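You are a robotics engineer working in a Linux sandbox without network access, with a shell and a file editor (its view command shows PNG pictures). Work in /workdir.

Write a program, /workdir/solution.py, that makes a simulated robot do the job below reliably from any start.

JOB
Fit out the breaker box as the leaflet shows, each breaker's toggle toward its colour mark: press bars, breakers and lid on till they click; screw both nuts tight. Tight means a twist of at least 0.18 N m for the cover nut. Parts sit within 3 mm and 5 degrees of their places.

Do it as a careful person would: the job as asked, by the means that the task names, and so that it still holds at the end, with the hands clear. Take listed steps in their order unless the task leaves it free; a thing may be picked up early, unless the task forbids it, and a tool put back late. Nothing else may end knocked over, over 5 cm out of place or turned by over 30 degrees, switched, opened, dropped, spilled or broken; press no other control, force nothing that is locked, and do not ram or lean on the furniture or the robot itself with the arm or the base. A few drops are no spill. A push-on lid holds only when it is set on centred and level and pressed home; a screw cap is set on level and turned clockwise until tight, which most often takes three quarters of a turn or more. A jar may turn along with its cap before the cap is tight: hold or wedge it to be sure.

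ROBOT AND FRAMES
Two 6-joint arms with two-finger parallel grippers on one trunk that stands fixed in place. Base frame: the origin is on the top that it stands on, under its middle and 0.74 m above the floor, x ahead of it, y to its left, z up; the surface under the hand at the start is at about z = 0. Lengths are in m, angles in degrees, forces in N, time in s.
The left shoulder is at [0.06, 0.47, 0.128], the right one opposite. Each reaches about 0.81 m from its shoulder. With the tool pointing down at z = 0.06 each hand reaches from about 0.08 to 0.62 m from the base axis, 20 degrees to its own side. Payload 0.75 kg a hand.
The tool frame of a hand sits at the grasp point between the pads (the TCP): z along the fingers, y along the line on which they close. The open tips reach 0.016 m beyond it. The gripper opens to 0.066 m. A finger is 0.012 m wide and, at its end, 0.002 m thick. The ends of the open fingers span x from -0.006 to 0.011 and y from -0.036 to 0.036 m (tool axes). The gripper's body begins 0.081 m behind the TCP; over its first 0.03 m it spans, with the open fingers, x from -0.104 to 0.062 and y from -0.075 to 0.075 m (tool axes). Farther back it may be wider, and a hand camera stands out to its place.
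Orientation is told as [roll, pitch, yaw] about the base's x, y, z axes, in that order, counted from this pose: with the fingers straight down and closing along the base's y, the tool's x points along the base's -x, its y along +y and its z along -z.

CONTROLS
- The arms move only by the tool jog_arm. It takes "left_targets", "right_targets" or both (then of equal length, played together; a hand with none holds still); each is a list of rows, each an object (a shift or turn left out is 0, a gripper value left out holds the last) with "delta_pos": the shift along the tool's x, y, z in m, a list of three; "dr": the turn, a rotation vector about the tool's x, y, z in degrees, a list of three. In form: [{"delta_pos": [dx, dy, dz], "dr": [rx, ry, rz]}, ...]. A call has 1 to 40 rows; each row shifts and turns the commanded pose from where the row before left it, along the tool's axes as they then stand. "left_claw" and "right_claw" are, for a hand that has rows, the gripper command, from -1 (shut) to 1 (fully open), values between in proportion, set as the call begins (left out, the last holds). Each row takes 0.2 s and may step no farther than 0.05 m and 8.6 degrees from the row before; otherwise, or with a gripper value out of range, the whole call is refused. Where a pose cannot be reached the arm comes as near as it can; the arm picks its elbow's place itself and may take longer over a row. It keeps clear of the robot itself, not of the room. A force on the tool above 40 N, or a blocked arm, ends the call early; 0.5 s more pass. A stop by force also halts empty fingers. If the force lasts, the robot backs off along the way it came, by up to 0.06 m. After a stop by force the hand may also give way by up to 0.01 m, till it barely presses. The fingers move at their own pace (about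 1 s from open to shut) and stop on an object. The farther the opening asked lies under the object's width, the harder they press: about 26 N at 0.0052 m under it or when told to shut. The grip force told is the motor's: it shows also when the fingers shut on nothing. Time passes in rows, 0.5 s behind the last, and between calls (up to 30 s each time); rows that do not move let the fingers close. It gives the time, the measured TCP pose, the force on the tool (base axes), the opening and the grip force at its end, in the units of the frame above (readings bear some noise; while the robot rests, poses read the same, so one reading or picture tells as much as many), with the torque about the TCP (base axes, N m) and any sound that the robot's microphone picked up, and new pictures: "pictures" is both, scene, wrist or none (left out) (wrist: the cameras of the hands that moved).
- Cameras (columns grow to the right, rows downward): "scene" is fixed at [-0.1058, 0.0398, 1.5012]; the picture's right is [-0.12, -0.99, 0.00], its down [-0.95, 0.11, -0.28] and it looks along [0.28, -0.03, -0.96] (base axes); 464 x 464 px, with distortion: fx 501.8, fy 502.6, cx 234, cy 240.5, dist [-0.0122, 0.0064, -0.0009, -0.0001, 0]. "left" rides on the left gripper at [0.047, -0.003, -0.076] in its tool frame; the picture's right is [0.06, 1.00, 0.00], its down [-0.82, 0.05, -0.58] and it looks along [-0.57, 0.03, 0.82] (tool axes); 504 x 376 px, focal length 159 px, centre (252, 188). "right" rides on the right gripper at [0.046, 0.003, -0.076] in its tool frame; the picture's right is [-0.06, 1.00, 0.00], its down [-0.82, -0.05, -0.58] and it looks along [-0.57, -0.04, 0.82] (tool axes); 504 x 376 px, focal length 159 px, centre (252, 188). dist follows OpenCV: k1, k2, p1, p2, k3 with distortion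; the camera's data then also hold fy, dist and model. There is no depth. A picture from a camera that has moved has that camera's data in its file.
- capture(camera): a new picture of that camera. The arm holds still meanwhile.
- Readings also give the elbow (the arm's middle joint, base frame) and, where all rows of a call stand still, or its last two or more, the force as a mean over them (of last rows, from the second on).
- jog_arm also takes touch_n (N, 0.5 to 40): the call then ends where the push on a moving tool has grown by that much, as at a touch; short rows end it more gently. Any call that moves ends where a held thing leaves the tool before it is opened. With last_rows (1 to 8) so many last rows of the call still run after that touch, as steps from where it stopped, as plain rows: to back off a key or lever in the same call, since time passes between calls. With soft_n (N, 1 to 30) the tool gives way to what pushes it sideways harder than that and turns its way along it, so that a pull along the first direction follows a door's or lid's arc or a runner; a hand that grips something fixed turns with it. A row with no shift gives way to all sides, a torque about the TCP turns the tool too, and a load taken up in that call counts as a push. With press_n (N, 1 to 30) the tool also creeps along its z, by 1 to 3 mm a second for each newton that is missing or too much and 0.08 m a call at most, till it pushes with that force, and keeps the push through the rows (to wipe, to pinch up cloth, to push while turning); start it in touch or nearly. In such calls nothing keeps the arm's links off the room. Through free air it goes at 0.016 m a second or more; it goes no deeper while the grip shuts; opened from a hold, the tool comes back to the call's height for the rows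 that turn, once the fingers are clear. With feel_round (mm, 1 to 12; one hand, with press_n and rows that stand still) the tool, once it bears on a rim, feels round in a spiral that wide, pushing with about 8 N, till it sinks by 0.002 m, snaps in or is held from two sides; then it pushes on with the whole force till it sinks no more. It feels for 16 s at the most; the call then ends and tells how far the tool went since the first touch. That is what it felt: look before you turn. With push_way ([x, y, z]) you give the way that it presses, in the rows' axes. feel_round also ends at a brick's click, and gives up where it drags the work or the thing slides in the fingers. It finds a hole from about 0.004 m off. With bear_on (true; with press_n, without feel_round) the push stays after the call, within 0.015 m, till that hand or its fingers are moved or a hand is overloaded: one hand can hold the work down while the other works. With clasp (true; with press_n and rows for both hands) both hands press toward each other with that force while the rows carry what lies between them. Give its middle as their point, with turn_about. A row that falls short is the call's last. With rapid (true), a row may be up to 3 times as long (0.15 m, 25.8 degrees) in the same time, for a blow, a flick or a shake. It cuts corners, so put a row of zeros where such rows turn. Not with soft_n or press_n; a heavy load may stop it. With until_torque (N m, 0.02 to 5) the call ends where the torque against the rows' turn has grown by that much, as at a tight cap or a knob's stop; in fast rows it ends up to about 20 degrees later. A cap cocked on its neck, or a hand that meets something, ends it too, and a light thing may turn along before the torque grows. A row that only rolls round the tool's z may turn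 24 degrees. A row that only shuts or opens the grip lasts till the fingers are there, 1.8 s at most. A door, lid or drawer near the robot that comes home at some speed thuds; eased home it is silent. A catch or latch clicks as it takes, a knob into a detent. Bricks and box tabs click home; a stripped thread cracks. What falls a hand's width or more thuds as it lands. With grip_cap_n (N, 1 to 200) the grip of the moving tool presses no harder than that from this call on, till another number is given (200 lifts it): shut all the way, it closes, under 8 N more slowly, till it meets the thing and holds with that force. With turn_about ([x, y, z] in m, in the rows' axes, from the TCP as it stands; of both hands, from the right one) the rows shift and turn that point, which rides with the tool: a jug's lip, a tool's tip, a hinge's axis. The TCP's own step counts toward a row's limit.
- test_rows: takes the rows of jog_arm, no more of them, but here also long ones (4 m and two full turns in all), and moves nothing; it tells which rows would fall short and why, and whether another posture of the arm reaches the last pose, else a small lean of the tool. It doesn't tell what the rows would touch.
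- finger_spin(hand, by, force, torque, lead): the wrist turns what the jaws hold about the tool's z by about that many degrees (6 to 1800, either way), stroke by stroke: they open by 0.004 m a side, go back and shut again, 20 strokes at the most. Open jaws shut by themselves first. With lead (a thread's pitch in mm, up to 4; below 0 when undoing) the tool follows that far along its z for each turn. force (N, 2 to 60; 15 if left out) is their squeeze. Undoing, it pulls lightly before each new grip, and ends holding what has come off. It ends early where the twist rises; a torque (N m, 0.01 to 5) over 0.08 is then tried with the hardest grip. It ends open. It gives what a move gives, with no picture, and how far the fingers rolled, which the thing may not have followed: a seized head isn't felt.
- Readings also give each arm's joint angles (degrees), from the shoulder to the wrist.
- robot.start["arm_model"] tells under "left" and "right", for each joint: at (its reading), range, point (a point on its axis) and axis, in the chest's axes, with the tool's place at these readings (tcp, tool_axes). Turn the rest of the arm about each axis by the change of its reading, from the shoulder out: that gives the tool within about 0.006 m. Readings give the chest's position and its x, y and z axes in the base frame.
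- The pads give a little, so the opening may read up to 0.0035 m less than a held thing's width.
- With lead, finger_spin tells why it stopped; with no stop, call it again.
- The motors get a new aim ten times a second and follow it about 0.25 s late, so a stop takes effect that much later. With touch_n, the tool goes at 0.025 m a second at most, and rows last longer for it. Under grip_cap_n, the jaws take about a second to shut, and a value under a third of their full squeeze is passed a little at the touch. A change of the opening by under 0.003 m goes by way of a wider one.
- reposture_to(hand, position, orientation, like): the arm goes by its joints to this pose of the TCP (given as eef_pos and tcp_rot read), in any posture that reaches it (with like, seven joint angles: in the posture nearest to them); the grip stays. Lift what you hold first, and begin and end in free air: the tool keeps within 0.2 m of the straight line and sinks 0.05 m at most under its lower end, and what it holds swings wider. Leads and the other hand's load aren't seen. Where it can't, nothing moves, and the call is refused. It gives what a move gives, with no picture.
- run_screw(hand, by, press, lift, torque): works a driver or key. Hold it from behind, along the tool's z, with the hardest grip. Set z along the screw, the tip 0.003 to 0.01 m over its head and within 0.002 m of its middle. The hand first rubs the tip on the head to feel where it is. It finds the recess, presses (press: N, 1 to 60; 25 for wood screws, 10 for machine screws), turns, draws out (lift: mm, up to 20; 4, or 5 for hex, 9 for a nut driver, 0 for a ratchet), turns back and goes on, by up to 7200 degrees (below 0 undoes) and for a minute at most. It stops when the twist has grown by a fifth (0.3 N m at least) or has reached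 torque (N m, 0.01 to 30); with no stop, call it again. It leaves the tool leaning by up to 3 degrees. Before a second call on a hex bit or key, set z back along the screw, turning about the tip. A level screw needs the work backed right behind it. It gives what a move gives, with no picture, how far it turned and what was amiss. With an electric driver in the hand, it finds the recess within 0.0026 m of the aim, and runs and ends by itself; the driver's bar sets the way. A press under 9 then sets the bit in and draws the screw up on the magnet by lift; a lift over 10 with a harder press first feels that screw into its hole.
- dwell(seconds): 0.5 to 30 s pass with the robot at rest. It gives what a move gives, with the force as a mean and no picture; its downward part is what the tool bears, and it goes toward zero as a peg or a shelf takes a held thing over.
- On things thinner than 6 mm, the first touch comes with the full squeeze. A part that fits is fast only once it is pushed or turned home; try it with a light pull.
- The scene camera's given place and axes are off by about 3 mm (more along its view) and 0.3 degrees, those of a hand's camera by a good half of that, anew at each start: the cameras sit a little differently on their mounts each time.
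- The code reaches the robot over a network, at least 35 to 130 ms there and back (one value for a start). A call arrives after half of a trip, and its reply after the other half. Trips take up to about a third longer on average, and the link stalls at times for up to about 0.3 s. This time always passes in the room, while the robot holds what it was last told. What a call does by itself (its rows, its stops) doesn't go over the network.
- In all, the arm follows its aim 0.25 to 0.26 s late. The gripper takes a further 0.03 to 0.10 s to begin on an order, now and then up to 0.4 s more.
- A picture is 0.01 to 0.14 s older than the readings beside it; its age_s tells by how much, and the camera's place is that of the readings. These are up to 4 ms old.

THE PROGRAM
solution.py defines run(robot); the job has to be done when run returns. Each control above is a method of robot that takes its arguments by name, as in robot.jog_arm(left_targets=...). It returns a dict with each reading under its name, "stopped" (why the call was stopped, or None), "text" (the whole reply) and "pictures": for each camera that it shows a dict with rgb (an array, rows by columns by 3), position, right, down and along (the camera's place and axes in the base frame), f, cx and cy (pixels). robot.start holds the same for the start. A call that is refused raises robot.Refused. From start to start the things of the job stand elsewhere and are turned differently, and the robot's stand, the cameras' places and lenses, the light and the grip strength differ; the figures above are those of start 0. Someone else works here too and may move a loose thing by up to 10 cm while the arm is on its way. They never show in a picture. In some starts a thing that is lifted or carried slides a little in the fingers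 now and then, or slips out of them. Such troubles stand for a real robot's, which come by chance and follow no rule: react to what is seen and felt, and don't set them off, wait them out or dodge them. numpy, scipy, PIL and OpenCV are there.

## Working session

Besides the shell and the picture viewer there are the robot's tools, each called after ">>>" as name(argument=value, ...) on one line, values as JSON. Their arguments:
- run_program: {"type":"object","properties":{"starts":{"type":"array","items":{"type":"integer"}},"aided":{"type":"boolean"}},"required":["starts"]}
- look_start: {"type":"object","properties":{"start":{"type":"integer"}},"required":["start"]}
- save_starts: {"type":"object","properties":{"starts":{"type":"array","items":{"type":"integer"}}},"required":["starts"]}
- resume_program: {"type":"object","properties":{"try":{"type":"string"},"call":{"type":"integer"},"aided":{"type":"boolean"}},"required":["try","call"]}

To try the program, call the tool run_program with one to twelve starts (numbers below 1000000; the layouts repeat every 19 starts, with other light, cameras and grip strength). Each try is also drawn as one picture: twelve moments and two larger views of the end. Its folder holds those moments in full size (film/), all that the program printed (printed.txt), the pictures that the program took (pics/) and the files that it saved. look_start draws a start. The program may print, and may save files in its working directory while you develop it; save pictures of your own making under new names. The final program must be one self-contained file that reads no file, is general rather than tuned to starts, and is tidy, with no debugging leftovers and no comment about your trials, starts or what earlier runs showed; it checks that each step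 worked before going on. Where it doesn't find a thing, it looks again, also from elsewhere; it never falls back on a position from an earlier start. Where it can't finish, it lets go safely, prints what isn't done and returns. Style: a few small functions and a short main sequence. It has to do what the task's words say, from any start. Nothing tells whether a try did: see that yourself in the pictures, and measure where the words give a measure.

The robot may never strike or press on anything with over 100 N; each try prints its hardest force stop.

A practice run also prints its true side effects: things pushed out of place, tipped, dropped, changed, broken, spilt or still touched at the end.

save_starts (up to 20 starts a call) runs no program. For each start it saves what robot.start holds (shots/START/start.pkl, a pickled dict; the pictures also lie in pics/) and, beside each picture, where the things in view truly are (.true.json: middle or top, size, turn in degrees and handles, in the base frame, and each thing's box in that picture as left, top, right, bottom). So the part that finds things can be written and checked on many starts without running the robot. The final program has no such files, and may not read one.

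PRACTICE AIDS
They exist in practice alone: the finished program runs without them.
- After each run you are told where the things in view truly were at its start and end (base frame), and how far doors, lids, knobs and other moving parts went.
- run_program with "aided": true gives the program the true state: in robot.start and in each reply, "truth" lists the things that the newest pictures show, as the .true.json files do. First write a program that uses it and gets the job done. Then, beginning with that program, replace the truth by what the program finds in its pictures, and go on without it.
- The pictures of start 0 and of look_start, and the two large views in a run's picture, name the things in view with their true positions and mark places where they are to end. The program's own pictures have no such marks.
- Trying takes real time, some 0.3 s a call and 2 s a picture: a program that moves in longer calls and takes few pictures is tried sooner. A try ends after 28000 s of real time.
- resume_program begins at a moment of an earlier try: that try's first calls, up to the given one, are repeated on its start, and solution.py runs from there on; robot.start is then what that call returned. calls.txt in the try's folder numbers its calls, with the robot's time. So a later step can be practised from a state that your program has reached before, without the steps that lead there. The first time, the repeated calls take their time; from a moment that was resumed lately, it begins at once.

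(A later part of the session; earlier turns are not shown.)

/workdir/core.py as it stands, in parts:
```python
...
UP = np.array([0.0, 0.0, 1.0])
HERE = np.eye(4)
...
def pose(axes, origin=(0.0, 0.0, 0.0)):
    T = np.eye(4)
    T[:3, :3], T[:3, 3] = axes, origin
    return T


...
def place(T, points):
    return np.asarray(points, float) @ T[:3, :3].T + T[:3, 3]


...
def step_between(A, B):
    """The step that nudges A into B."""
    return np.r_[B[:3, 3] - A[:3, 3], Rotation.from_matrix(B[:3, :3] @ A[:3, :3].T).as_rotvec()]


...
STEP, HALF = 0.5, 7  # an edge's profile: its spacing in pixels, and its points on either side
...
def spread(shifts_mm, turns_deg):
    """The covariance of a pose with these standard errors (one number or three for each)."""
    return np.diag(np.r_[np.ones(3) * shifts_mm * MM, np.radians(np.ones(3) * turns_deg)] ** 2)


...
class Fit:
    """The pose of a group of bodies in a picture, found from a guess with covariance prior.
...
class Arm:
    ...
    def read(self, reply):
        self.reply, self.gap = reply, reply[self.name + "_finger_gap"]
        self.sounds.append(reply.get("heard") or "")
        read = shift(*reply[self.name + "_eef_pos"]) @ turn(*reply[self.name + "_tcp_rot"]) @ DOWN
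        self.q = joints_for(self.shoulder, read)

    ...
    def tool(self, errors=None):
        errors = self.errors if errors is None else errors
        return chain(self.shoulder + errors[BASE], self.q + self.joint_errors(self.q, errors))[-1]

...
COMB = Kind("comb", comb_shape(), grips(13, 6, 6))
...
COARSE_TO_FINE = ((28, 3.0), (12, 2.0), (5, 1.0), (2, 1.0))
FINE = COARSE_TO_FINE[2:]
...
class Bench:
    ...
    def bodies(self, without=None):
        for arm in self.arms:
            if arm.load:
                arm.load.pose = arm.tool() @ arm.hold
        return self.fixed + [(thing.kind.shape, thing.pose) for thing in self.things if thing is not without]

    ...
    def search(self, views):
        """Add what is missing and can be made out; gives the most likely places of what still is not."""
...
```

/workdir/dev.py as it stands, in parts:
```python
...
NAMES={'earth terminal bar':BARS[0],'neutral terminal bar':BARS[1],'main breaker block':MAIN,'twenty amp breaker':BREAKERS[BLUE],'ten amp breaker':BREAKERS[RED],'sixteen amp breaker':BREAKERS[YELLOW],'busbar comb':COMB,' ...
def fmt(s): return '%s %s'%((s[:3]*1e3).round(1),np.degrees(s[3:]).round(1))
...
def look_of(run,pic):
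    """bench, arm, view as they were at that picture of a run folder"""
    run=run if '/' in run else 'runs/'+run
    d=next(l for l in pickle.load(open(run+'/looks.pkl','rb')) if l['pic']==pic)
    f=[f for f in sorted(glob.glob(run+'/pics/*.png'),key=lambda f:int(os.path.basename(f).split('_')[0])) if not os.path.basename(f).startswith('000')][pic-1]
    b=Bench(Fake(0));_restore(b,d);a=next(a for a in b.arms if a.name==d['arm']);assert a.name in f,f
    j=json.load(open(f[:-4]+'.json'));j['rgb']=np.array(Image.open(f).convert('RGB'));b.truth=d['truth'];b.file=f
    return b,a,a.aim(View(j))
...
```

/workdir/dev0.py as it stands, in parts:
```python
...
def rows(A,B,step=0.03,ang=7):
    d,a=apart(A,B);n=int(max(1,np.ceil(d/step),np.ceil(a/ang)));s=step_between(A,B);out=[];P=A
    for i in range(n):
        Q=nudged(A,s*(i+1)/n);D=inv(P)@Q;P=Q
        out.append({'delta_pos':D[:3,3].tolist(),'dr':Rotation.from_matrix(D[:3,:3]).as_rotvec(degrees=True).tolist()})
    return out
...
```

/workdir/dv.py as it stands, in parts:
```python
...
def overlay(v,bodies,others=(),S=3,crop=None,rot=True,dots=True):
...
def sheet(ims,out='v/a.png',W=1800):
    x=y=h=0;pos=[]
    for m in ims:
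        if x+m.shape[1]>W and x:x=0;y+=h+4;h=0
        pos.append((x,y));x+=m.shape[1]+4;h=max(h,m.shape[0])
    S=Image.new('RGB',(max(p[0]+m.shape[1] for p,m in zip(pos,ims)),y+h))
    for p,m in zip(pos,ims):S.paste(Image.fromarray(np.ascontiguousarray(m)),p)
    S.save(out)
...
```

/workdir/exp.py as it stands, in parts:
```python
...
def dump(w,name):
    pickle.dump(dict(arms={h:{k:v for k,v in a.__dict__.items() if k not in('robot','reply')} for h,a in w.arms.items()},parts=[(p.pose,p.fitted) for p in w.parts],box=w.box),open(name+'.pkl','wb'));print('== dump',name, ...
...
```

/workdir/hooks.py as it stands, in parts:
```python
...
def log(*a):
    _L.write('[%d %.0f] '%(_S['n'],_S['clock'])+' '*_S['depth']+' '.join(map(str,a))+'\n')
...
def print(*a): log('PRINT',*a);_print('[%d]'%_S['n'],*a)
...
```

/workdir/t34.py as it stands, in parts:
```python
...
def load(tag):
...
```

```bash
cd /workdir && cat src/c_vision.py; grep -n "def comb_shape" -A22 src/d_shapes.py; grep -n "def lid_shape" -A16 src/d_shapes.py
```

```text
# ---------------------------------------------------------------- pictures

class View:
    """One picture with its camera; self.pose maps the camera's axes into the base frame."""

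    def __init__(self, picture):
        axes = np.array([picture[k] for k in ("right", "down", "along")], float).T
        self.pose = pose(Rotation.from_matrix(axes).as_matrix(), picture["position"])
        self.focal = np.array([picture["f"], picture.get("fy", picture["f"])], float)
        self.centre = np.array([picture["cx"], picture["cy"]]) - 0.5
        self.rgb = np.asarray(picture["rgb"], np.float32)
        if picture.get("dist") is not None:
            K = np.array([[self.focal[0], 0, self.centre[0]], [0, self.focal[1], self.centre[1]], [0, 0, 1]])
            self.rgb = cv2.undistort(self.rgb, K, np.asarray(picture["dist"], float))
        self.size = np.array(self.rgb.shape[1::-1])
        self.hidden = np.zeros(self.rgb.shape[:2], np.float32)

    def project(self, points):
        """Pixels and depths of points."""
        local = place(inv(self.pose), points)
        return local[..., :2] / np.maximum(local[..., 2:], 1e-4) * self.focal + self.centre, local[..., 2]

    def rays(self, uv):
        flat = (uv - self.centre) / self.focal
        return np.concatenate([flat, np.ones_like(flat[..., :1])], -1) @ self.pose[:3, :3].T

    def at_height(self, uv, z):
        rays = self.rays(np.asarray(uv, float))
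        return self.pose[:3, 3] + rays * (z - self.pose[2, 3]) / np.minimum(rays[..., 2:], -1e-3)

    def inside(self, uv, margin=0):
        return np.all((uv >= margin) & (uv <= self.size - 1 - margin), -1)


def sample(image, uv):
    uv = np.asarray(uv, np.float32)
    return cv2.remap(image, uv[..., 0], uv[..., 1], cv2.INTER_LINEAR, borderMode=cv2.BORDER_REPLICATE)


def cast(view, bodies, uv):
    """Colour, depth and index of the body that each pixel sees; bodies are (shape, pose) pairs."""
    flat = uv.reshape(-1, 2)
    rays, (u, v) = view.rays(flat), flat.T.copy()
    depth, owner = np.full(len(flat), 9.0), np.full(len(flat), -1)
    colour = np.tile(WOOD, (len(flat), 1)).astype(np.float32)
    for index, (shape, T) in enumerate(bodies):
        eye = place(inv(T), view.pose[:3, 3])
        for solid in shape.solids:
            corners, far = view.project(place(T, solid.corners))
            if far.max() < 0.005:
                continue
            (u0, v0), (u1, v1) = (corners.min(0), corners.max(0)) if far.min() > 0.005 else ((-1e9,) * 2, (1e9,) * 2)
            near = np.flatnonzero((u >= u0) & (u <= u1) & (v >= v0) & (v <= v1))
            if not len(near):
                continue
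            normals = solid.normals @ T[:3, :3].T
            slope = normals @ rays[near].T + 1e-12
            reach = (solid.offsets - solid.normals @ eye)[:, None] / slope
            entries = np.where(slope < 0, reach, -9.0)
            entry = entries.max(0)
            hit = (entry < np.where(slope > 0, reach, 9.0).min(0)) & (entry > 0) & (entry < depth[near])
            shaded = solid.colours * (SIDE_LIGHT + (1 - SIDE_LIGHT) * normals[:, 2:])
            depth[near[hit]], owner[near[hit]] = entry[hit], index
            colour[near[hit]] = shaded[entries[:, hit].argmax(0)]
    shape = uv.shape[:-1]
    return colour.reshape(*shape, 3), depth.reshape(shape), owner.reshape(shape)


# ---------------------------------------------------------------- matching a shape's edges with a picture

STEP, HALF = 0.5, 7  # an edge's profile: its spacing in pixels, and its points on either side
CHANNELS = np.array([[0.5, 0.65, 0.35], [0.75, -0.75, 0.0], [0.3, 0.3, -0.6]], np.float32).T


def edge_points(view, bodies, spacing):
    """Points along the bodies' edges, evenly spread in the picture, with the edges' directions."""
    ends = np.concatenate([place(T, shape.edges) for shape, T in bodies])
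    lengths = np.linalg.norm(ends[:, 1] - ends[:, 0], axis=1)
    counts = np.ceil(lengths / MM).astype(int)
    edge = np.repeat(np.arange(len(ends)), counts)
    share = (np.arange(len(edge)) - np.repeat(np.cumsum(counts) - counts, counts) + 0.5) / counts[edge]
    along = (ends[:, 1] - ends[:, 0])[edge]
    points = ends[edge, 0] + share[:, None] * along
    uv, depth = view.project(points)
    tangent = view.project(points + 0.01 * along / counts[edge, None])[0] - uv
    seen = view.inside(uv, 3) & (depth > 0.02)
    travelled = np.cumsum(100 * np.linalg.norm(tangent, axis=1) * seen) // spacing
    keep = np.flatnonzero(np.diff(travelled, prepend=0) > 0)
    return points[keep], unit(tangent[keep]) @ [[0, 1], [-1, 0]]


def edge_matches(view, bodies, others, reach, scale=1.0, spacing=3.0):
    """For points on the visible edges: how well the picture agrees at each shift across the edge."""
    points, normal = edge_points(view, bodies, spacing * scale)
    if len(points):
        uv, depth = view.project(points)
        colour, seen, _ = cast(view, bodies + others, uv[:, None] + normal[:, None] * [[-0.3], [0.3]])
        keep = (seen.max(1) > depth - 0.7 * MM) & (np.abs(colour[:, 0] - colour[:, 1]).sum(1) > 30)
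        keep &= sample(view.hidden, uv[None])[0] == 0
        points, normal = points[keep], normal[keep]
    if len(points) < 4:
        return None
    uv = view.project(points)[0]

    def across(count, step=STEP):
        return uv[:, None] + normal[:, None] * (np.arange(-count, count + 1) * step * scale)[:, None]

    drawn = cast(view, bodies + others, across(2 * HALF + 6, STEP / 2) + normal[:, None] * STEP * scale / 4)[0]
    drawn = cv2.GaussianBlur(drawn @ CHANNELS, (13, 1), 3.0)
    expected = (drawn[:, 7:-4:2] + drawn[:, 8:-3:2] - drawn[:, 3:-8:2] - drawn[:, 4:-7:2]) / 2
    image = view.rgb if scale == 1 else cv2.GaussianBlur(view.rgb, (0, 0), 0.7 * np.sqrt(scale ** 2 - 1))
    shifts = int(np.ceil(reach / (STEP * scale)))
    line, sideways = across(HALF + shifts + 1), (normal @ [[0, 1], [-1, 0]])[:, None] * scale
    real = sum(sample(image, line + k * sideways) for k in (-1, 0, 1)) @ CHANNELS / 3
    real = real[:, 2:] - real[:, :-2]
    real[sample(view.hidden, line[:, 1:-1]) > 0] = 0
    window = np.hanning(2 * HALF + 3)[1:-1].astype(np.float32)
    slid = np.lib.stride_tricks.sliding_window_view(real, 2 * HALF + 1, axis=1)
    agreement = np.einsum("nsck,nkc->ns", slid, expected * window[:, None])
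    energy = np.lib.stride_tricks.sliding_window_view((real ** 2).sum(2), 2 * HALF + 1, axis=1) @ window
    agreement /= np.sqrt((energy + EDGE_NOISE) * ((expected ** 2).sum(2) @ window + 1)[:, None])
    return points, normal / (STEP * scale), np.maximum(agreement, 0) ** 2


EDGE_NOISE = 500.0


def pixel_rates(view, points, normal, origin):
    """How far each point moves across its edge for a shift of its body and a turn about origin."""
    uv, depth = view.project(points)
    local = np.c_[normal * view.focal, -(normal * (uv - view.centre)).sum(1)] / depth[:, None]
    rates = local @ view.pose[:3, :3].T
    return np.c_[rates, np.cross(points - origin, rates)]


def read_curves(curves, shifts):
    """The curves' values at the shifts (trials by points), zero beyond their ends."""
    padded = np.pad(curves, ((0, 0), (1, 1)))
    return padded[np.arange(len(curves)), np.clip(np.rint(shifts + padded.shape[1] // 2), 0, padded.shape[1] - 1).astype(int)]


def peaks_near(curves, shifts, width):
    """Each curve's best peak near its shift: place and height."""
    middle, rows = curves.shape[1] // 2, np.arange(len(curves))
    offsets = np.arange(1, curves.shape[1] - 1) - middle
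    is_peak = (curves[:, 1:-1] >= curves[:, :-2]) & (curves[:, 1:-1] > curves[:, 2:])
    best = (curves[:, 1:-1] * is_peak * np.exp(-0.5 * ((offsets - shifts[:, None]) / width) ** 2)).argmax(1)
    left, top, right = (curves[rows, best + k] for k in range(3))
    return offsets[best] + 0.5 * (right - left) / np.maximum(2 * top - left - right, 1e-6), top * is_peak[rows, best]


def spread(shifts_mm, turns_deg):
    """The covariance of a pose with these standard errors (one number or three for each)."""
    return np.diag(np.r_[np.ones(3) * shifts_mm * MM, np.radians(np.ones(3) * turns_deg)] ** 2)


def best_step(curves, rates, prior, rng):
    """Search the likely pose steps for the one at which most edges agree with the picture."""
    weight, mean, cov = np.linalg.inv(prior), np.zeros(6), prior
    for width in (3.0, 2.0, 1.5, 1.0, 0.5):
        steps = np.r_[[mean], mean + rng.standard_normal((700, 6)) @ np.linalg.cholesky(cov).T]
        smooth = cv2.GaussianBlur(curves, (13, 1), width)
        merit = read_curves(smooth, steps @ rates.T).mean(1) - 0.002 * ((steps @ weight) * steps).sum(1)
        best = steps[np.argsort(-merit)[:20]]
        mean, cov = best[:4].mean(0), np.cov(best.T) + 0.03 * cov
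    return mean


class Fit:
    """The pose of a group of bodies in a picture, found from a guess with covariance prior.

    bodies are (shape, pose in the group's frame); others hide them or lie behind them.
    score is the mean agreement of the visible edges, from 0 to 1."""

    def __init__(self, view, bodies, guess, prior, others=(), passes=((8, 1.0), (3, 1.0), (2, 1.0))):
        self.pose, self.cov, self.score, self.count = guess, prior, 0.0, 0
        self.evidence = np.zeros((6, 6))
        rng, weight = np.random.default_rng(0), np.linalg.inv(prior)
        for reach, scale in passes:
            found = edge_matches(view, [(s, self.pose @ T) for s, T in bodies], list(others), reach, scale)
            if found is None:
                self.score, self.count = 0.0, 0
                return
            points, normal, curves = found
            rates, gone = pixel_rates(view, points, normal, self.pose[:3, 3]), step_between(guess, self.pose)
            step = best_step(curves, rates, self.cov_to_search(prior, rates, reach / scale), rng) if reach > 3 else np.zeros(6)
            for width in (2.5, 1.8, 1.2, 1.0):
                peak, height = peaks_near(curves, rates @ step, width)
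                trust = height ** 2 * np.exp(-0.5 * ((peak - rates @ step) / width) ** 2)
                self.evidence = (rates.T * trust) @ rates / (2.0 + 0.03 * trust.sum())
                pull = rates.T @ (trust * peak) / (2.0 + 0.03 * trust.sum())
                step = np.linalg.solve(self.evidence + weight, pull - weight @ gone)
            self.pose, self.cov = nudged(self.pose, step), np.linalg.inv(self.evidence + weight)
            self.score, self.count = read_curves(curves, (rates @ step)[None]).mean(), len(points)

    @staticmethod
    def cov_to_search(prior, rates, reach):
        return np.linalg.inv(np.linalg.inv(prior) + rates.T @ rates / len(rates) / (reach / STEP / 1.5) ** 2)
60:def comb_shape():
61-    return Shape(block(3, 81, (10.1, 25), ORANGE))
62-
63-
64-def nut_shape():
65-    brass = (200, 150, 55)
66-    return Shape(rod(0, 0, 12.3, (3.2, 19), (55, 55, 55)), rod(0, 0, 5.3, (19, 19.1), brass), rod(0, 0, 3.1, (19, 19.2), BLACK),
67-                 rod(0, 0, 9, (0.1, 3.2), brass), rod(0, 0, 2.8, (0, 0.1), BLACK))
68-
69-
70-BOX = box_shape()
71-BOARD = Shape(block((-120, 240), 450, (-9, 0), MAT))
72-BRACKETS = Shape(*(block((i * x, i * 91.5), (j * y, j * 151.5), (0, 13), WOOD)
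73-                   for i in (-1, 1) for j in (-1, 1) for x, y in ((85.5, 119.5), (59.5, 145.5))))
74-TABLE_TOP = Shape(block(900, 900, (-50, 0), WOOD))
75-SHADOW = Shape(block(900, 900, (-50, -10), (90, 70, 45)))  # the table as it looks right under the hand
76-HOLDER = Shape(block(8.8, 75.3, (0, 10.8), (125, 95, 65)))
77-LEAFLET = Shape(block((0, 300), 210, (-2, 0), LABEL, frame=turn(y=-60)),
78-                Solid([(0, 0), (280, 0), (150, 257)], -209, 209, GREY, frame=turn(x=90)))
79-WALLS = Shape(block((465, 600), 800, (0, 900), GREY), *(block((-500, 600), (s * 668, s * 800), (0, 900), GREY) for s in (-1, 1)))
80-STAND = Shape(rod(0, 0, 45, (0, 40), GREY), rod(0, 0, 22, (0, 600), DARK))
81-ARM_BASE = Shape(rod(0, 0, 108, (0, 15), BLACK), rod(0, 0, 95, (0, 165), BLACK))  # with the room that the arm keeps from it
53:def lid_shape():
54-    frame = fence(0, 0, 29.3, 89, 2.9, (0, 7.2), (90, 90, 92))
55-    for wall in frame:
56-        wall.colours[2:] = BLACK
57-    return Shape(*frame, block(5.8, 19.8, (9, 22.6), (105, 105, 107), BLACK))
58-
59-
60-def comb_shape():
61-    return Shape(block(3, 81, (10.1, 25), ORANGE))
62-
63-
64-def nut_shape():
65-    brass = (200, 150, 55)
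66-    return Shape(rod(0, 0, 12.3, (3.2, 19), (55, 55, 55)), rod(0, 0, 5.3, (19, 19.1), brass), rod(0, 0, 3.1, (19, 19.2), BLACK),
67-                 rod(0, 0, 9, (0.1, 3.2), brass), rod(0, 0, 2.8, (0, 0.1), BLACK))
68-
69-
```

```bash
cd /workdir && sed -n '/def overlay/,/def relocate/p' dv.py; cat > t82.py <<'E'
exec(open('dev.py').read())
ims=[]
for pic in (92,93,94,95):
    b,a,v=look_of('028_start80',pic)
    th=a.load or next(t for t in b.things if t.kind is COMB)
    b.bodies()
    ims.append(overlay(v,[(th.kind.shape,th.pose)],2))
    print(pic, a.hold is not None and fmt(step_between(HERE,a.hold)))
sheet(ims,2)
E
python3 t82.py
```

```text
def overlay(v,bodies,others=(),S=3,crop=None,rot=True,dots=True):
    im=cv2.resize(v.rgb,None,fx=S,fy=S,interpolation=cv2.INTER_CUBIC).clip(0,255).astype(np.uint8)
    f=edge_matches(v,list(bodies),list(others),2,1.,2.)
    if f is not None:
        uv=v.project(f[0])[0]
        for (a,b),c in zip((uv+.5)*S,f[2][:,f[2].shape[1]//2]):
            if dots: im[int(b)-1:int(b)+1,int(a)-1:int(a)+1]=(0,255,0) if c>.4 else (255,0,255)
        if crop=='auto': crop=(*np.maximum(uv.min(0)-12,0).astype(int),*(uv.max(0)+12).astype(int))
    if crop and crop!='auto': im=im[crop[1]*S:crop[3]*S,crop[0]*S:crop[2]*S]
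    return im[::-1,::-1] if rot else im
def render(v,bodies):
    uv=np.stack(np.meshgrid(np.arange(v.size[0]),np.arange(v.size[1])),-1).astype(float)
    return cast(v,bodies,uv)[0].clip(0,255).astype(np.uint8)
def sheet(ims,out='v/a.png',W=1800):
    x=y=h=0;pos=[]
    for m in ims:
        if x+m.shape[1]>W and x:x=0;y+=h+4;h=0
        pos.append((x,y));x+=m.shape[1]+4;h=max(h,m.shape[0])
    S=Image.new('RGB',(max(p[0]+m.shape[1] for p,m in zip(pos,ims)),y+h))
    for p,m in zip(pos,ims):S.paste(Image.fromarray(np.ascontiguousarray(m)),p)
    S.save(out)
def relocate(v,T_fit,T_true): v.pose=T_true@inv(T_fit)@v.poseTraceback (most recent call last):
  File "/workdir/t82.py", line 7, in <module>
    ims.append(overlay(v,[(th.kind.shape,th.pose)],2))
               ~~~~~~~^^^^^^^^^^^^^^^^^^^^^^^^^^^^^^^
  File "<string>", line 3, in overlay
TypeError: 'int' object is not iterable
```

```bash
cd /workdir && cat > t82.py <<'E'
exec(open('dev.py').read())
ims=[]
for pic in (92,93,94,95):
    b,a,v=look_of('028_start80',pic)
    th=a.load or next(t for t in b.things if t.kind is COMB)
    b.bodies()
    ims.append(overlay(v,[(th.kind.shape,th.pose)],b.bodies(th),S=2,crop=(130,0,380,376)))
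    print(pic, a.hold is not None and fmt(step_between(HERE,a.hold)))
sheet(ims,W=2100)
E
python3 t82.py
```

```text
92 [ 4.4 -0.4 27.7] [-126.6  127.    -1.3]
93 [ 4.  -0.  25.6] [-124.8  124.8   -5.2]
94 [ 4.2  0.1 28.6] [-123.7  123.1   -8.3]
95 [ 4.2  0.1 28.6] [-123.7  123.1   -8.3]
```

View /workdir/v/a.png

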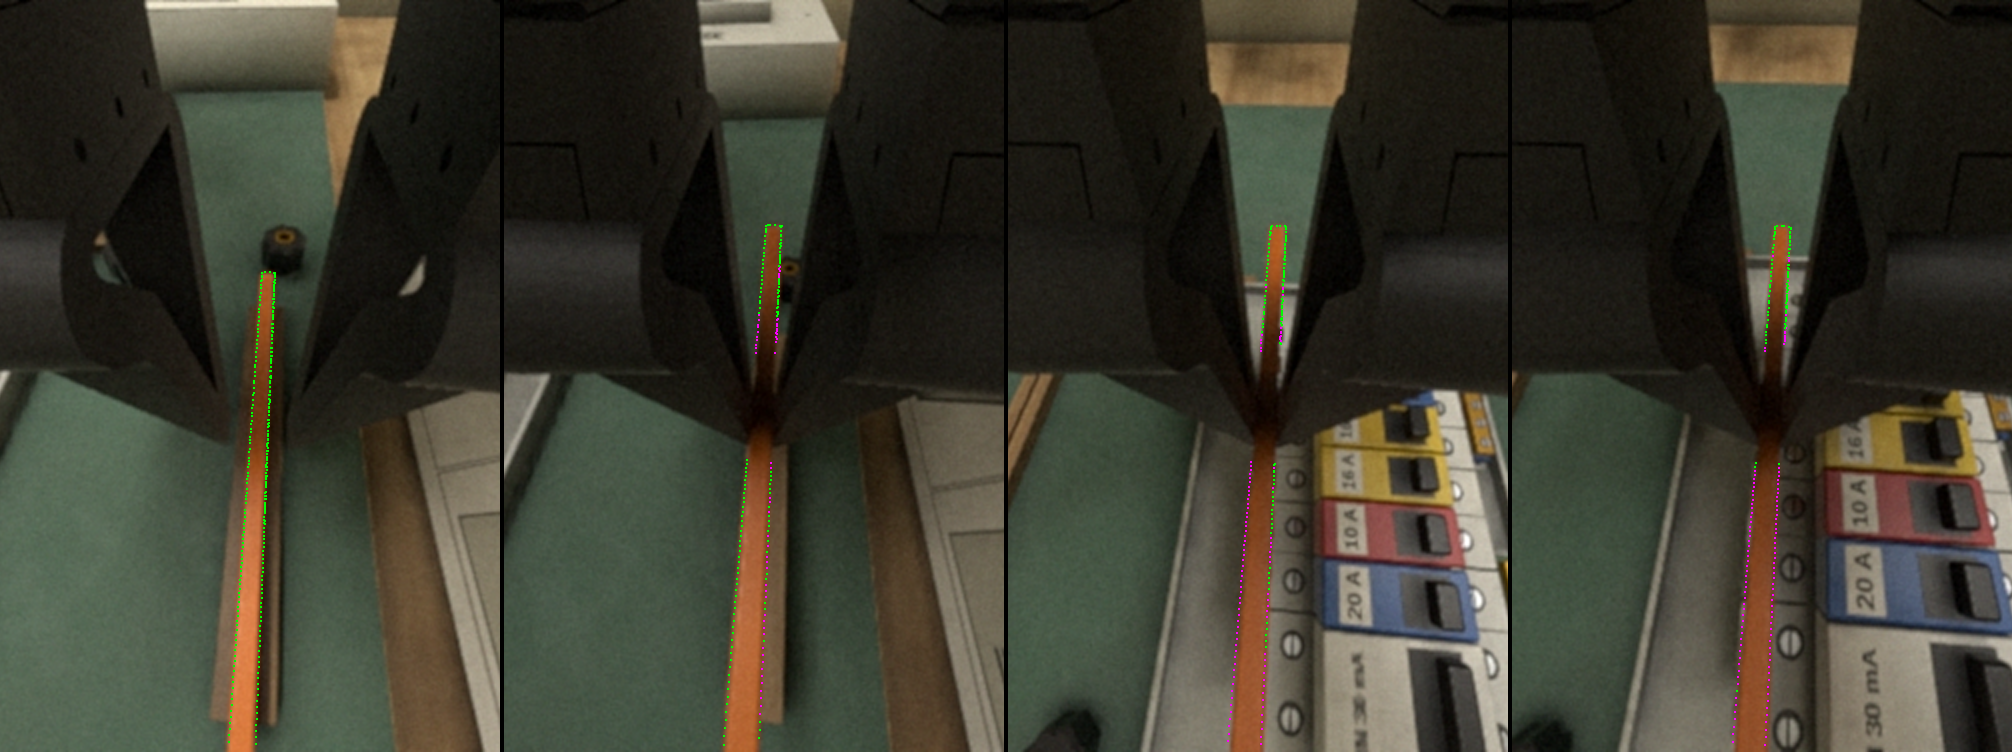

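```bash
cd /workdir && cat > t83.py <<'E'
import re,glob,sys,numpy as np
np.set_printoptions(suppress=True,linewidth=200,precision=1)
kind=sys.argv[1]
num=r'(-?\d+\.?\d*)'
def vec(s): return np.array([float(x) for x in re.findall(r'-?\d+\.?\d*',s)])
for f in sorted(glob.glob('runs/02[5-9]_start*/log.txt')+glob.glob('runs/03*_start*/log.txt')):
    L=open(f).read().split('\n');on=False;out=[];last=None;pecks=0
    for l in L:
        if '==== STEP' in l or '==== END' in l:
            if on: print(f[5:-8].ljust(13),'pecks %2d'%pecks,' '.join(out[:5]))
            on=kind in l;out=[];pecks=0
        if not on: continue
        if 'refit '+kind in l and 'true-est' in l: last=vec(l.split('true-est')[1].split(']')[0])
        if '< check_hold' in l and 'true-est' in l:
            v=vec(l.split('true-est')[1].split(']')[0]);s=re.search(r'slid (\S+)',l).group(1);t=l.split('tilt')[1].split()[0]
            out.append('|s%s %s t%s'%(s,v-last if 'm-0.05' in l else v,t))
        if '< sink' in l: pecks+=1
        if '< plan' in l: out.append(re.search(r'lean \d+',l).group(0))
E
python3 t83.py comb | sed 's/  */ /g; s/\[ /[/g; s/ \]/]/g' | cut -c1-170
```

```text
025_start41 pecks 3 lean 25 |s0.5 [0.2 0.6 -0.5] t1 |s0.0 [-1.1 -0.3 -3.1] t1 |s0.0 [-1.4 -0.4 -2.4] t1 |s0.0 [-1.4 0. -2.7] t1
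025_start43 pecks 1 lean 10 |s1.5 [0.6 -0.4 1.3] t0 |s0.0 [1.5 0.3 2.4] t1 |s0.0 [1.3 0.7 3.] t2
025_start44 pecks 1 lean 10 |s1.2 [0.5 -0.2 0.6] t0 |s0.0 [-4.8 -1. 3.1] t1 |s0.0 [-5.3 -0.4 3.4] t1
025_start45 pecks 1 lean 25 |s1.3 [0.4 0.3 1.] t1 |s0.0 [-4.9 -5.2 2.2] t1 |s0.0 [-4.5 -5. 2.] t1
025_start46 pecks 1 lean 10 |s1.7 [0.2 0.5 1.7] t1 |s0.0 [-6.8 -12.7 2.3] t2 |s0.0 [-6.2 -12.8 2.4] t2
025_start47 pecks 1 lean 20 |s0.7 [-0.1 -1.7 -1.] t1 |s0.0 [-3.1 -7.7 -0.3] t0 |s0.0 [-2.2 -8.2 0.4] t1
025_start48 pecks 1 lean 20 |s0.9 [0.5 -1. -0.1] t1 |s0.0 [6.7 -4.8 1.6] t0 |s0.0 [6.6 -4.8 1.8] t0
025_start49 pecks 1 lean 25 |s1.3 [0.4 0.1 1.9] t0 |s0.0 [-1.5 5.5 1.7] t1 |s0.0 [-0.6 5.3 2.4] t1
025_start50 pecks 1 lean 30 |s9.8 [1.7 0. -9.9] t1
025_start51 pecks 1 lean 5 |s2.6 [0.3 1.2 2.6] t0 |s0.0 [1.4 5.5 3.4] t3 |s0.0 [0.7 5.1 3.8] t3
026_start46 pecks 1 lean 10 |s1.3 [0.8 1. 0.8] t0 |s0.0 [-6.1 -13.8 1.1] t1 |s0.0 [-6.4 -13.7 0.2] t1
026_start50 pecks 1 lean 30 |s0.0 [-0.1 0.1 0.4] t1 |s0.0 [-8. -0.9 1.2] t0 |s0.0 [-7.8 -1.3 1.4] t0
026_start54 pecks 1 lean 20 |s1.1 [-0.1 -0.7 0.9] t0 |s0.0 [3.6 0.4 1.4] t0 |s0.0 [3.5 0.8 2.] t1
026_start56 pecks 1 lean 25 |s0.6 [0.6 0.8 -0.3] t1 |s0.0 [-0.5 3.6 1.1] t0 |s0.0 [-0.8 4.2 1.6] t0
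026_start57 pecks 1 lean 20 |s0.9 [0.4 -1.1 0.2] t1 |s0.0 [4. -3. 1.7] t1 |s0.0 [4.6 -3.3 1.9] t1
026_start58 pecks 1 lean 20 |s1.0 [0.2 -0.7 -0.2] t1 |s0.0 [-2.6 -1.7 -1.1] t0 |s0.0 [-2.1 -1.5 -0.9] t1
026_start59 pecks 1 lean 25 |s1.6 [0.5 -0.6 0.9] t0 |s0.0 [3. -4.7 2.2] t1 |s0.0 [2.9 -4.5 2.1] t1
026_start60 pecks 1 lean 25 |s0.8 [-0.1 0.4 -0.1] t0 |s0.0 [1.9 -7.4 1.4] t0 |s0.0 [2.7 -7.5 1.4] t1
026_start61 pecks 1 lean 5 |s1.9 [0.5 1.3 1.2] t0 |s0.0 [0.8 -5.3 0.8] t1 |s0.0 [0.8 -5.1 1.5] t2
026_start62 pecks 1 lean 10 |s2.0 [0.2 1.4 1.3] t1 |s0.0 [5. 0.5 2.3] t2 |s0.0 [5.6 -0. 2.6] t2
026_start63 pecks 1 lean 5 |s0.4 [-0.2 0.5 0.6] t0 |s0.0 [0.8 -0.9 0.5] t0 |s0.0 [0.2 -0.9 1.2] t0
027_start55 pecks 1 lean 20 |s0.9 [-0.9 0.1 0.7] t1 |s0.0 [-0.7 -10.4 2.1] t2 |s0.0 [-0.5 -9.8 1.8] t1
027_start64 pecks 1 lean 25 |s0.7 [1. 0.8 0.] t0 |s0.0 [-3.4 -4.7 0.9] t1 |s0.0 [-3.4 -5. 1.4] t1
027_start65 pecks 1 lean 10 |s1.6 [0.4 1.5 1.3] t0 |s0.0 [0.3 13.2 1.4] t1 |s0.0 [0.9 13.2 1.5] t1
027_start66 pecks 1 lean 20 |s0.8 [0.9 -0.2 -0.4] t0 |s0.0 [-4.6 4.2 1.] t1 |s0.0 [-4.4 4.1 1.5] t1
027_start67 pecks 1 lean 20 |s0.9 [-0.1 0.6 -0.1] t1 |s0.0 [-2.8 -6.8 1.2] t1 |s0.0 [-2.5 -6.8 1.] t1
027_start68 pecks 1 lean 25 |s0.6 [0.3 0.4 -0.1] t1 |s0.0 [-1.3 -1.7 0.5] t0 |s0.0 [-1.2 -1.8 0.3] t0
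027_start69 pecks 1 lean 25 |s0.9 [0.3 0.2 1.] t1 |s0.0 [0.6 -5.5 2.] t1 |s0.0 [0.6 -5.8 2.1] t1
027_start70 pecks 1 lean 10 |s1.9 [0.7 0.3 2.] t0 |s0.0 [2.4 3.7 2.5] t2 |s0.0 [1.9 3.9 2.8] t2
027_start71 pecks 1 lean 25 |s0.8 [-0.7 -0.1 -1.3] t1 |s0.0 [3.2 -0.7 -0.9] t1 |s0.0 [2.9 -1.4 -0.1] t1
027_start72 pecks 1 lean 15 |s0.6 [-0.2 0.2 -0.6] t0 |s0.0 [12.9 -12.6 0.9] t0 |s0.0 [13. -12.6 1.5] t1
027_start74 pecks 1 lean 20 |s1.1 [0.3 0.1 1.4] t0 |s0.0 [2.8 -5. 1.6] t1 |s0.0 [3.4 -4.9 2.5] t1
027_start93 pecks 1 lean 20 |s2.3 [0.1 0.6 1.8] t1 |s0.0 [2.2 3. 2.4] t1 |s0.0 [3.2 3.7 2.] t1
028_start71 pecks 1 lean 25 |s0.5 [0.5 -0.4 0.3] t0 |s0.0 [3.2 0.1 0.2] t1 |s0.0 [4.1 -0.1 0.6] t1
028_start73 pecks 1 lean 20 |s0.3 [0.4 -0.1 -0.5] t0 |s0.0 [-1.9 -6.8 0.4] t0 |s0.0 [-2.5 -6.3 0.1] t0
028_start75 pecks 1 lean 25 |s0.5 [-0.1 -0.1 1.1] t1 |s0.0 [2.1 -1. 2.6] t1 |s0.0 [2.5 -0.4 2.8] t1
028_start76 pecks 1 lean 20 |s0.3 [-0.3 0. -0.1] t0 |s0.0 [-2.7 -2.1 0.5] t1 |s0.0 [-2.2 -2.1 0.8] t1
028_start77 pecks 1 lean 20 |s1.0 [0.2 -0.3 0.] t1 |s0.0 [0.4 3.7 0.6] t0 |s0.0 [0.7 4. 1.9] t1
028_start78 pecks 1 lean 25 |s1.2 [-0.4 0.3 0.8] t0 |s0.0 [3.8 -3.2 1.4] t1 |s0.0 [3.9 -3.3 1.4] t1
028_start79 pecks 1 lean 25 |s0.7 [0.6 0. 0.] t1 |s0.0 [-3.3 2.2 2.3] t1 |s0.0 [-3.2 2.4 1.8] t2
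028_start80 pecks 14 lean 5 |s3.2 [0.4 2. 2.4] t1 |s0.0 [5.1 6.1 1.1] t3 |s0.0 [4.6 5.8 1.9] t2 |s0.0 [4.9 5.9 1.3] t0
028_start81 pecks 1 lean 5 |s2.6 [0.4 1.1 2.6] t0 |s0.0 [-0.6 -6.3 0.8] t2 |s0.0 [-0.8 -6. 1.2] t2
028_start82 pecks 1 lean 10 |s1.7 [0.5 0.1 0.9] t0 |s0.0 [-2.5 -0. 3.3] t2 |s0.0 [-2.2 0.5 3.] t2
028_start83 pecks 1 lean 25 |s0.8 [0.4 0.4 0.2] t0 |s0.0 [-1.3 -2. 1.5] t1 |s0.0 [-1.3 -2.4 1.3] t1
028_start88 pecks 1 lean 25 |s1.3 [0.1 -1.2 0.4] t1 |s0.0 [-1.9 -1.8 1.5] t1 |s0.0 [-2. -2.2 1.7] t1
```

```bash
cd /workdir && cat > t84.py <<'E'
exec(open('dev.py').read())
import re
def vec(s): return np.array([float(x) for x in re.findall(r'-?\d+\.?\d*',s)])
part=int(sys.argv[1]);rows=[]
for f in sorted(glob.glob('runs/02[5-8]_start*/log.txt'))[part::2]:
    run=f[:-8];last=None;pic=None
    for l in open(f):
        if 'look pic' in l: pic=int(l.split('look pic')[1].split()[0]);first=True
        if ' refit ' in l and 'true-est' in l and first: last=vec(l.split('true-est')[1].split(']')[0]);first=False
        if '< check_hold m-0.05' in l and 'true-est' in l:
            b,a,v=look_of(run,pic);th=a.load
            others, across = b.bodies(th), a.tool()[:3, 1]
            axes = np.kron(np.eye(2), np.c_[np.cross(across, UP), across, UP])
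            fits=[Fit(v, [(th.kind.shape, HERE)], th.pose, axes @ spread((aside, 0.6, down), (0.6, tilt, 0.6)) @ axes.T, others, passes)
              for aside, down, tilt, passes in ((0.05, 0.05, 0.1, FINE), (2.5, 2.5, 3.0, FINE), (2.5, 8.0, 2.0, COARSE_TO_FINE),(1.0,1.0,1.0,FINE))]
            c=lambda T: place(T,[0,0,th.kind.shape.high[2]/2])
            t=min((t for t in b.truth if NAMES.get(t['name']) is th.kind),key=lambda t:np.linalg.norm(c(th.pose)-t['centre']))
            rows.append(dict(run=run,pic=pic,kind=th.kind.name,lean=np.degrees(np.arccos(-a.tool()[2,2])),scores=[x.score for x in fits],
              err=[axes[:3,:3].T@((t['centre']-c(x.pose))*1e3-last) for x in fits],tilt=[np.degrees(np.arccos(min(1,abs(x.pose[2,2])))) for x in fits],ttilt=t['tilt']))
pickle.dump(rows,open('holds%d.pkl'%part,'wb'))
E
(OMP_NUM_THREADS=1 python3 t84.py 0 & OMP_NUM_THREADS=1 python3 t84.py 1 & wait); cat > t85.py <<'E'
import pickle,numpy as np
np.set_printoptions(suppress=True,linewidth=200,precision=2)
R=pickle.load(open('holds0.pkl','rb'))+pickle.load(open('holds1.pkl','rb'))
for k in sorted({r['kind'].split()[-1] for r in R}):
    S=[r for r in R if r['kind'].split()[-1]==k];E=np.array([r['err'] for r in S]);sc=np.array([r['scores'] for r in S])
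    print(k,len(S))
    for i,n in ((0,'same'),(1,'near'),(3,'tight')):
        print('  ',n.ljust(6),'mean',E[:,i].mean(0),'sd',E[:,i].std(0),'max|x|',np.abs(E[:,i,0]).max().round(1),'gain pct50/90/100',np.percentile(sc[:,i]-sc[:,0],[50,90,100]))
E
python3 t85.py
```

```text
Traceback (most recent call last):
  File "/workdir/t84.py", line 8, in <module>
    if 'look pic' in l: pic=int(l.split('look pic')[1].split()[0]);first=True
                            ~~~^^^^^^^^^^^^^^^^^^^^^^^^^^^^^^^^^^^
ValueError: invalid literal for int() with base 10: "',_S['pic'],s.name,_p(s.tool()));return"
Traceback (most recent call last):
  File "/workdir/t84.py", line 8, in <module>
    if 'look pic' in l: pic=int(l.split('look pic')[1].split()[0]);first=True
                            ~~~^^^^^^^^^^^^^^^^^^^^^^^^^^^^^^^^^^^
ValueError: invalid literal for int() with base 10: "',_S['pic'],s.name,_p(s.tool()));return"
Traceback (most recent call last):
  File "/workdir/t85.py", line 3, in <module>
    R=pickle.load(open('holds0.pkl','rb'))+pickle.load(open('holds1.pkl','rb'))
                  ~~~~^^^^^^^^^^^^^^^^^^^
FileNotFoundError: [Errno 2] No such file or directory: 'holds0.pkl'
```

```bash
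cd /workdir && sed -i "s/if 'look pic' in l:/if re.search(r'look pic \\\\d',l):/" t84.py && (OMP_NUM_THREADS=1 python3 t84.py 0 & OMP_NUM_THREADS=1 python3 t84.py 1 & wait); python3 t85.py
```

```text
bar 101
   same   mean [0.02 0.05 0.09] sd [0.51 0.43 0.41] max|x| 1.6 gain pct50/90/100 [0. 0. 0.]
   near   mean [-0.1   0.04  0.31] sd [0.66 0.43 1.1 ] max|x| 2.6 gain pct50/90/100 [0.02 0.06 0.34]
   tight  mean [0.04 0.04 0.12] sd [0.51 0.42 0.56] max|x| 1.8 gain pct50/90/100 [0.02 0.05 0.19]
block 54
   same   mean [-0.03 -0.02  0.17] sd [0.44 0.5  0.47] max|x| 0.9 gain pct50/90/100 [0. 0. 0.]
   near   mean [-0.01 -0.02  0.3 ] sd [0.35 0.49 0.58] max|x| 0.9 gain pct50/90/100 [0.01 0.06 0.28]
   tight  mean [-0.02 -0.02  0.29] sd [0.36 0.49 0.57] max|x| 0.9 gain pct50/90/100 [0.01 0.06 0.28]
breaker 318
   same   mean [-0.03 -0.05 -0.21] sd [0.51 0.47 3.51] max|x| 4.4 gain pct50/90/100 [0. 0. 0.]
   near   mean [-0.01 -0.06  0.04] sd [0.54 0.47 3.4 ] max|x| 5.8 gain pct50/90/100 [0.01 0.07 0.46]
   tight  mean [ 0.01 -0.05 -0.04] sd [0.53 0.47 3.45] max|x| 5.8 gain pct50/90/100 [0.01 0.08 0.46]
comb 45
   same   mean [ 0.11 -0.12 -0.32] sd [0.58 0.41 0.45] max|x| 1.8 gain pct50/90/100 [0. 0. 0.]
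   near   mean [ 0.43 -0.16  0.6 ] sd [0.64 0.43 0.91] max|x| 2.0 gain pct50/90/100 [0.01 0.03 0.07]
   tight  mean [ 0.18 -0.13 -0.06] sd [0.56 0.41 0.52] max|x| 1.8 gain pct50/90/100 [0.01 0.01 0.03]
cover 45
   same   mean [-0.01  0.05  0.29] sd [0.43 0.53 0.67] max|x| 0.9 gain pct50/90/100 [0. 0. 0.]
   near   mean [-0.04  0.01  0.38] sd [0.42 0.44 0.47] max|x| 0.9 gain pct50/90/100 [0.01 0.04 0.39]
   tight  mean [-0.03  0.01  0.38] sd [0.41 0.44 0.47] max|x| 0.9 gain pct50/90/100 [0.01 0.04 0.39]
lid 43
   same   mean [ 0.2   0.14 -0.33] sd [0.69 0.43 0.36] max|x| 2.3 gain pct50/90/100 [0. 0. 0.]
   near   mean [-0.06  0.09 -0.47] sd [0.73 0.44 0.52] max|x| 2.1 gain pct50/90/100 [0.02 0.07 0.11]
   tight  mean [ 0.06  0.09 -0.48] sd [0.63 0.44 0.47] max|x| 1.9 gain pct50/90/100 [0.01 0.06 0.11]
nut 95
   same   mean [0.05 0.01 0.27] sd [0.51 0.48 0.42] max|x| 1.5 gain pct50/90/100 [0. 0. 0.]
   near   mean [0.09 0.03 0.7 ] sd [0.71 0.48 0.81] max|x| 2.0 gain pct50/90/100 [0.05 0.14 0.47]
   tight  mean [0.08 0.02 0.39] sd [0.52 0.47 0.44] max|x| 1.4 gain pct50/90/100 [0.03 0.11 0.36]
```

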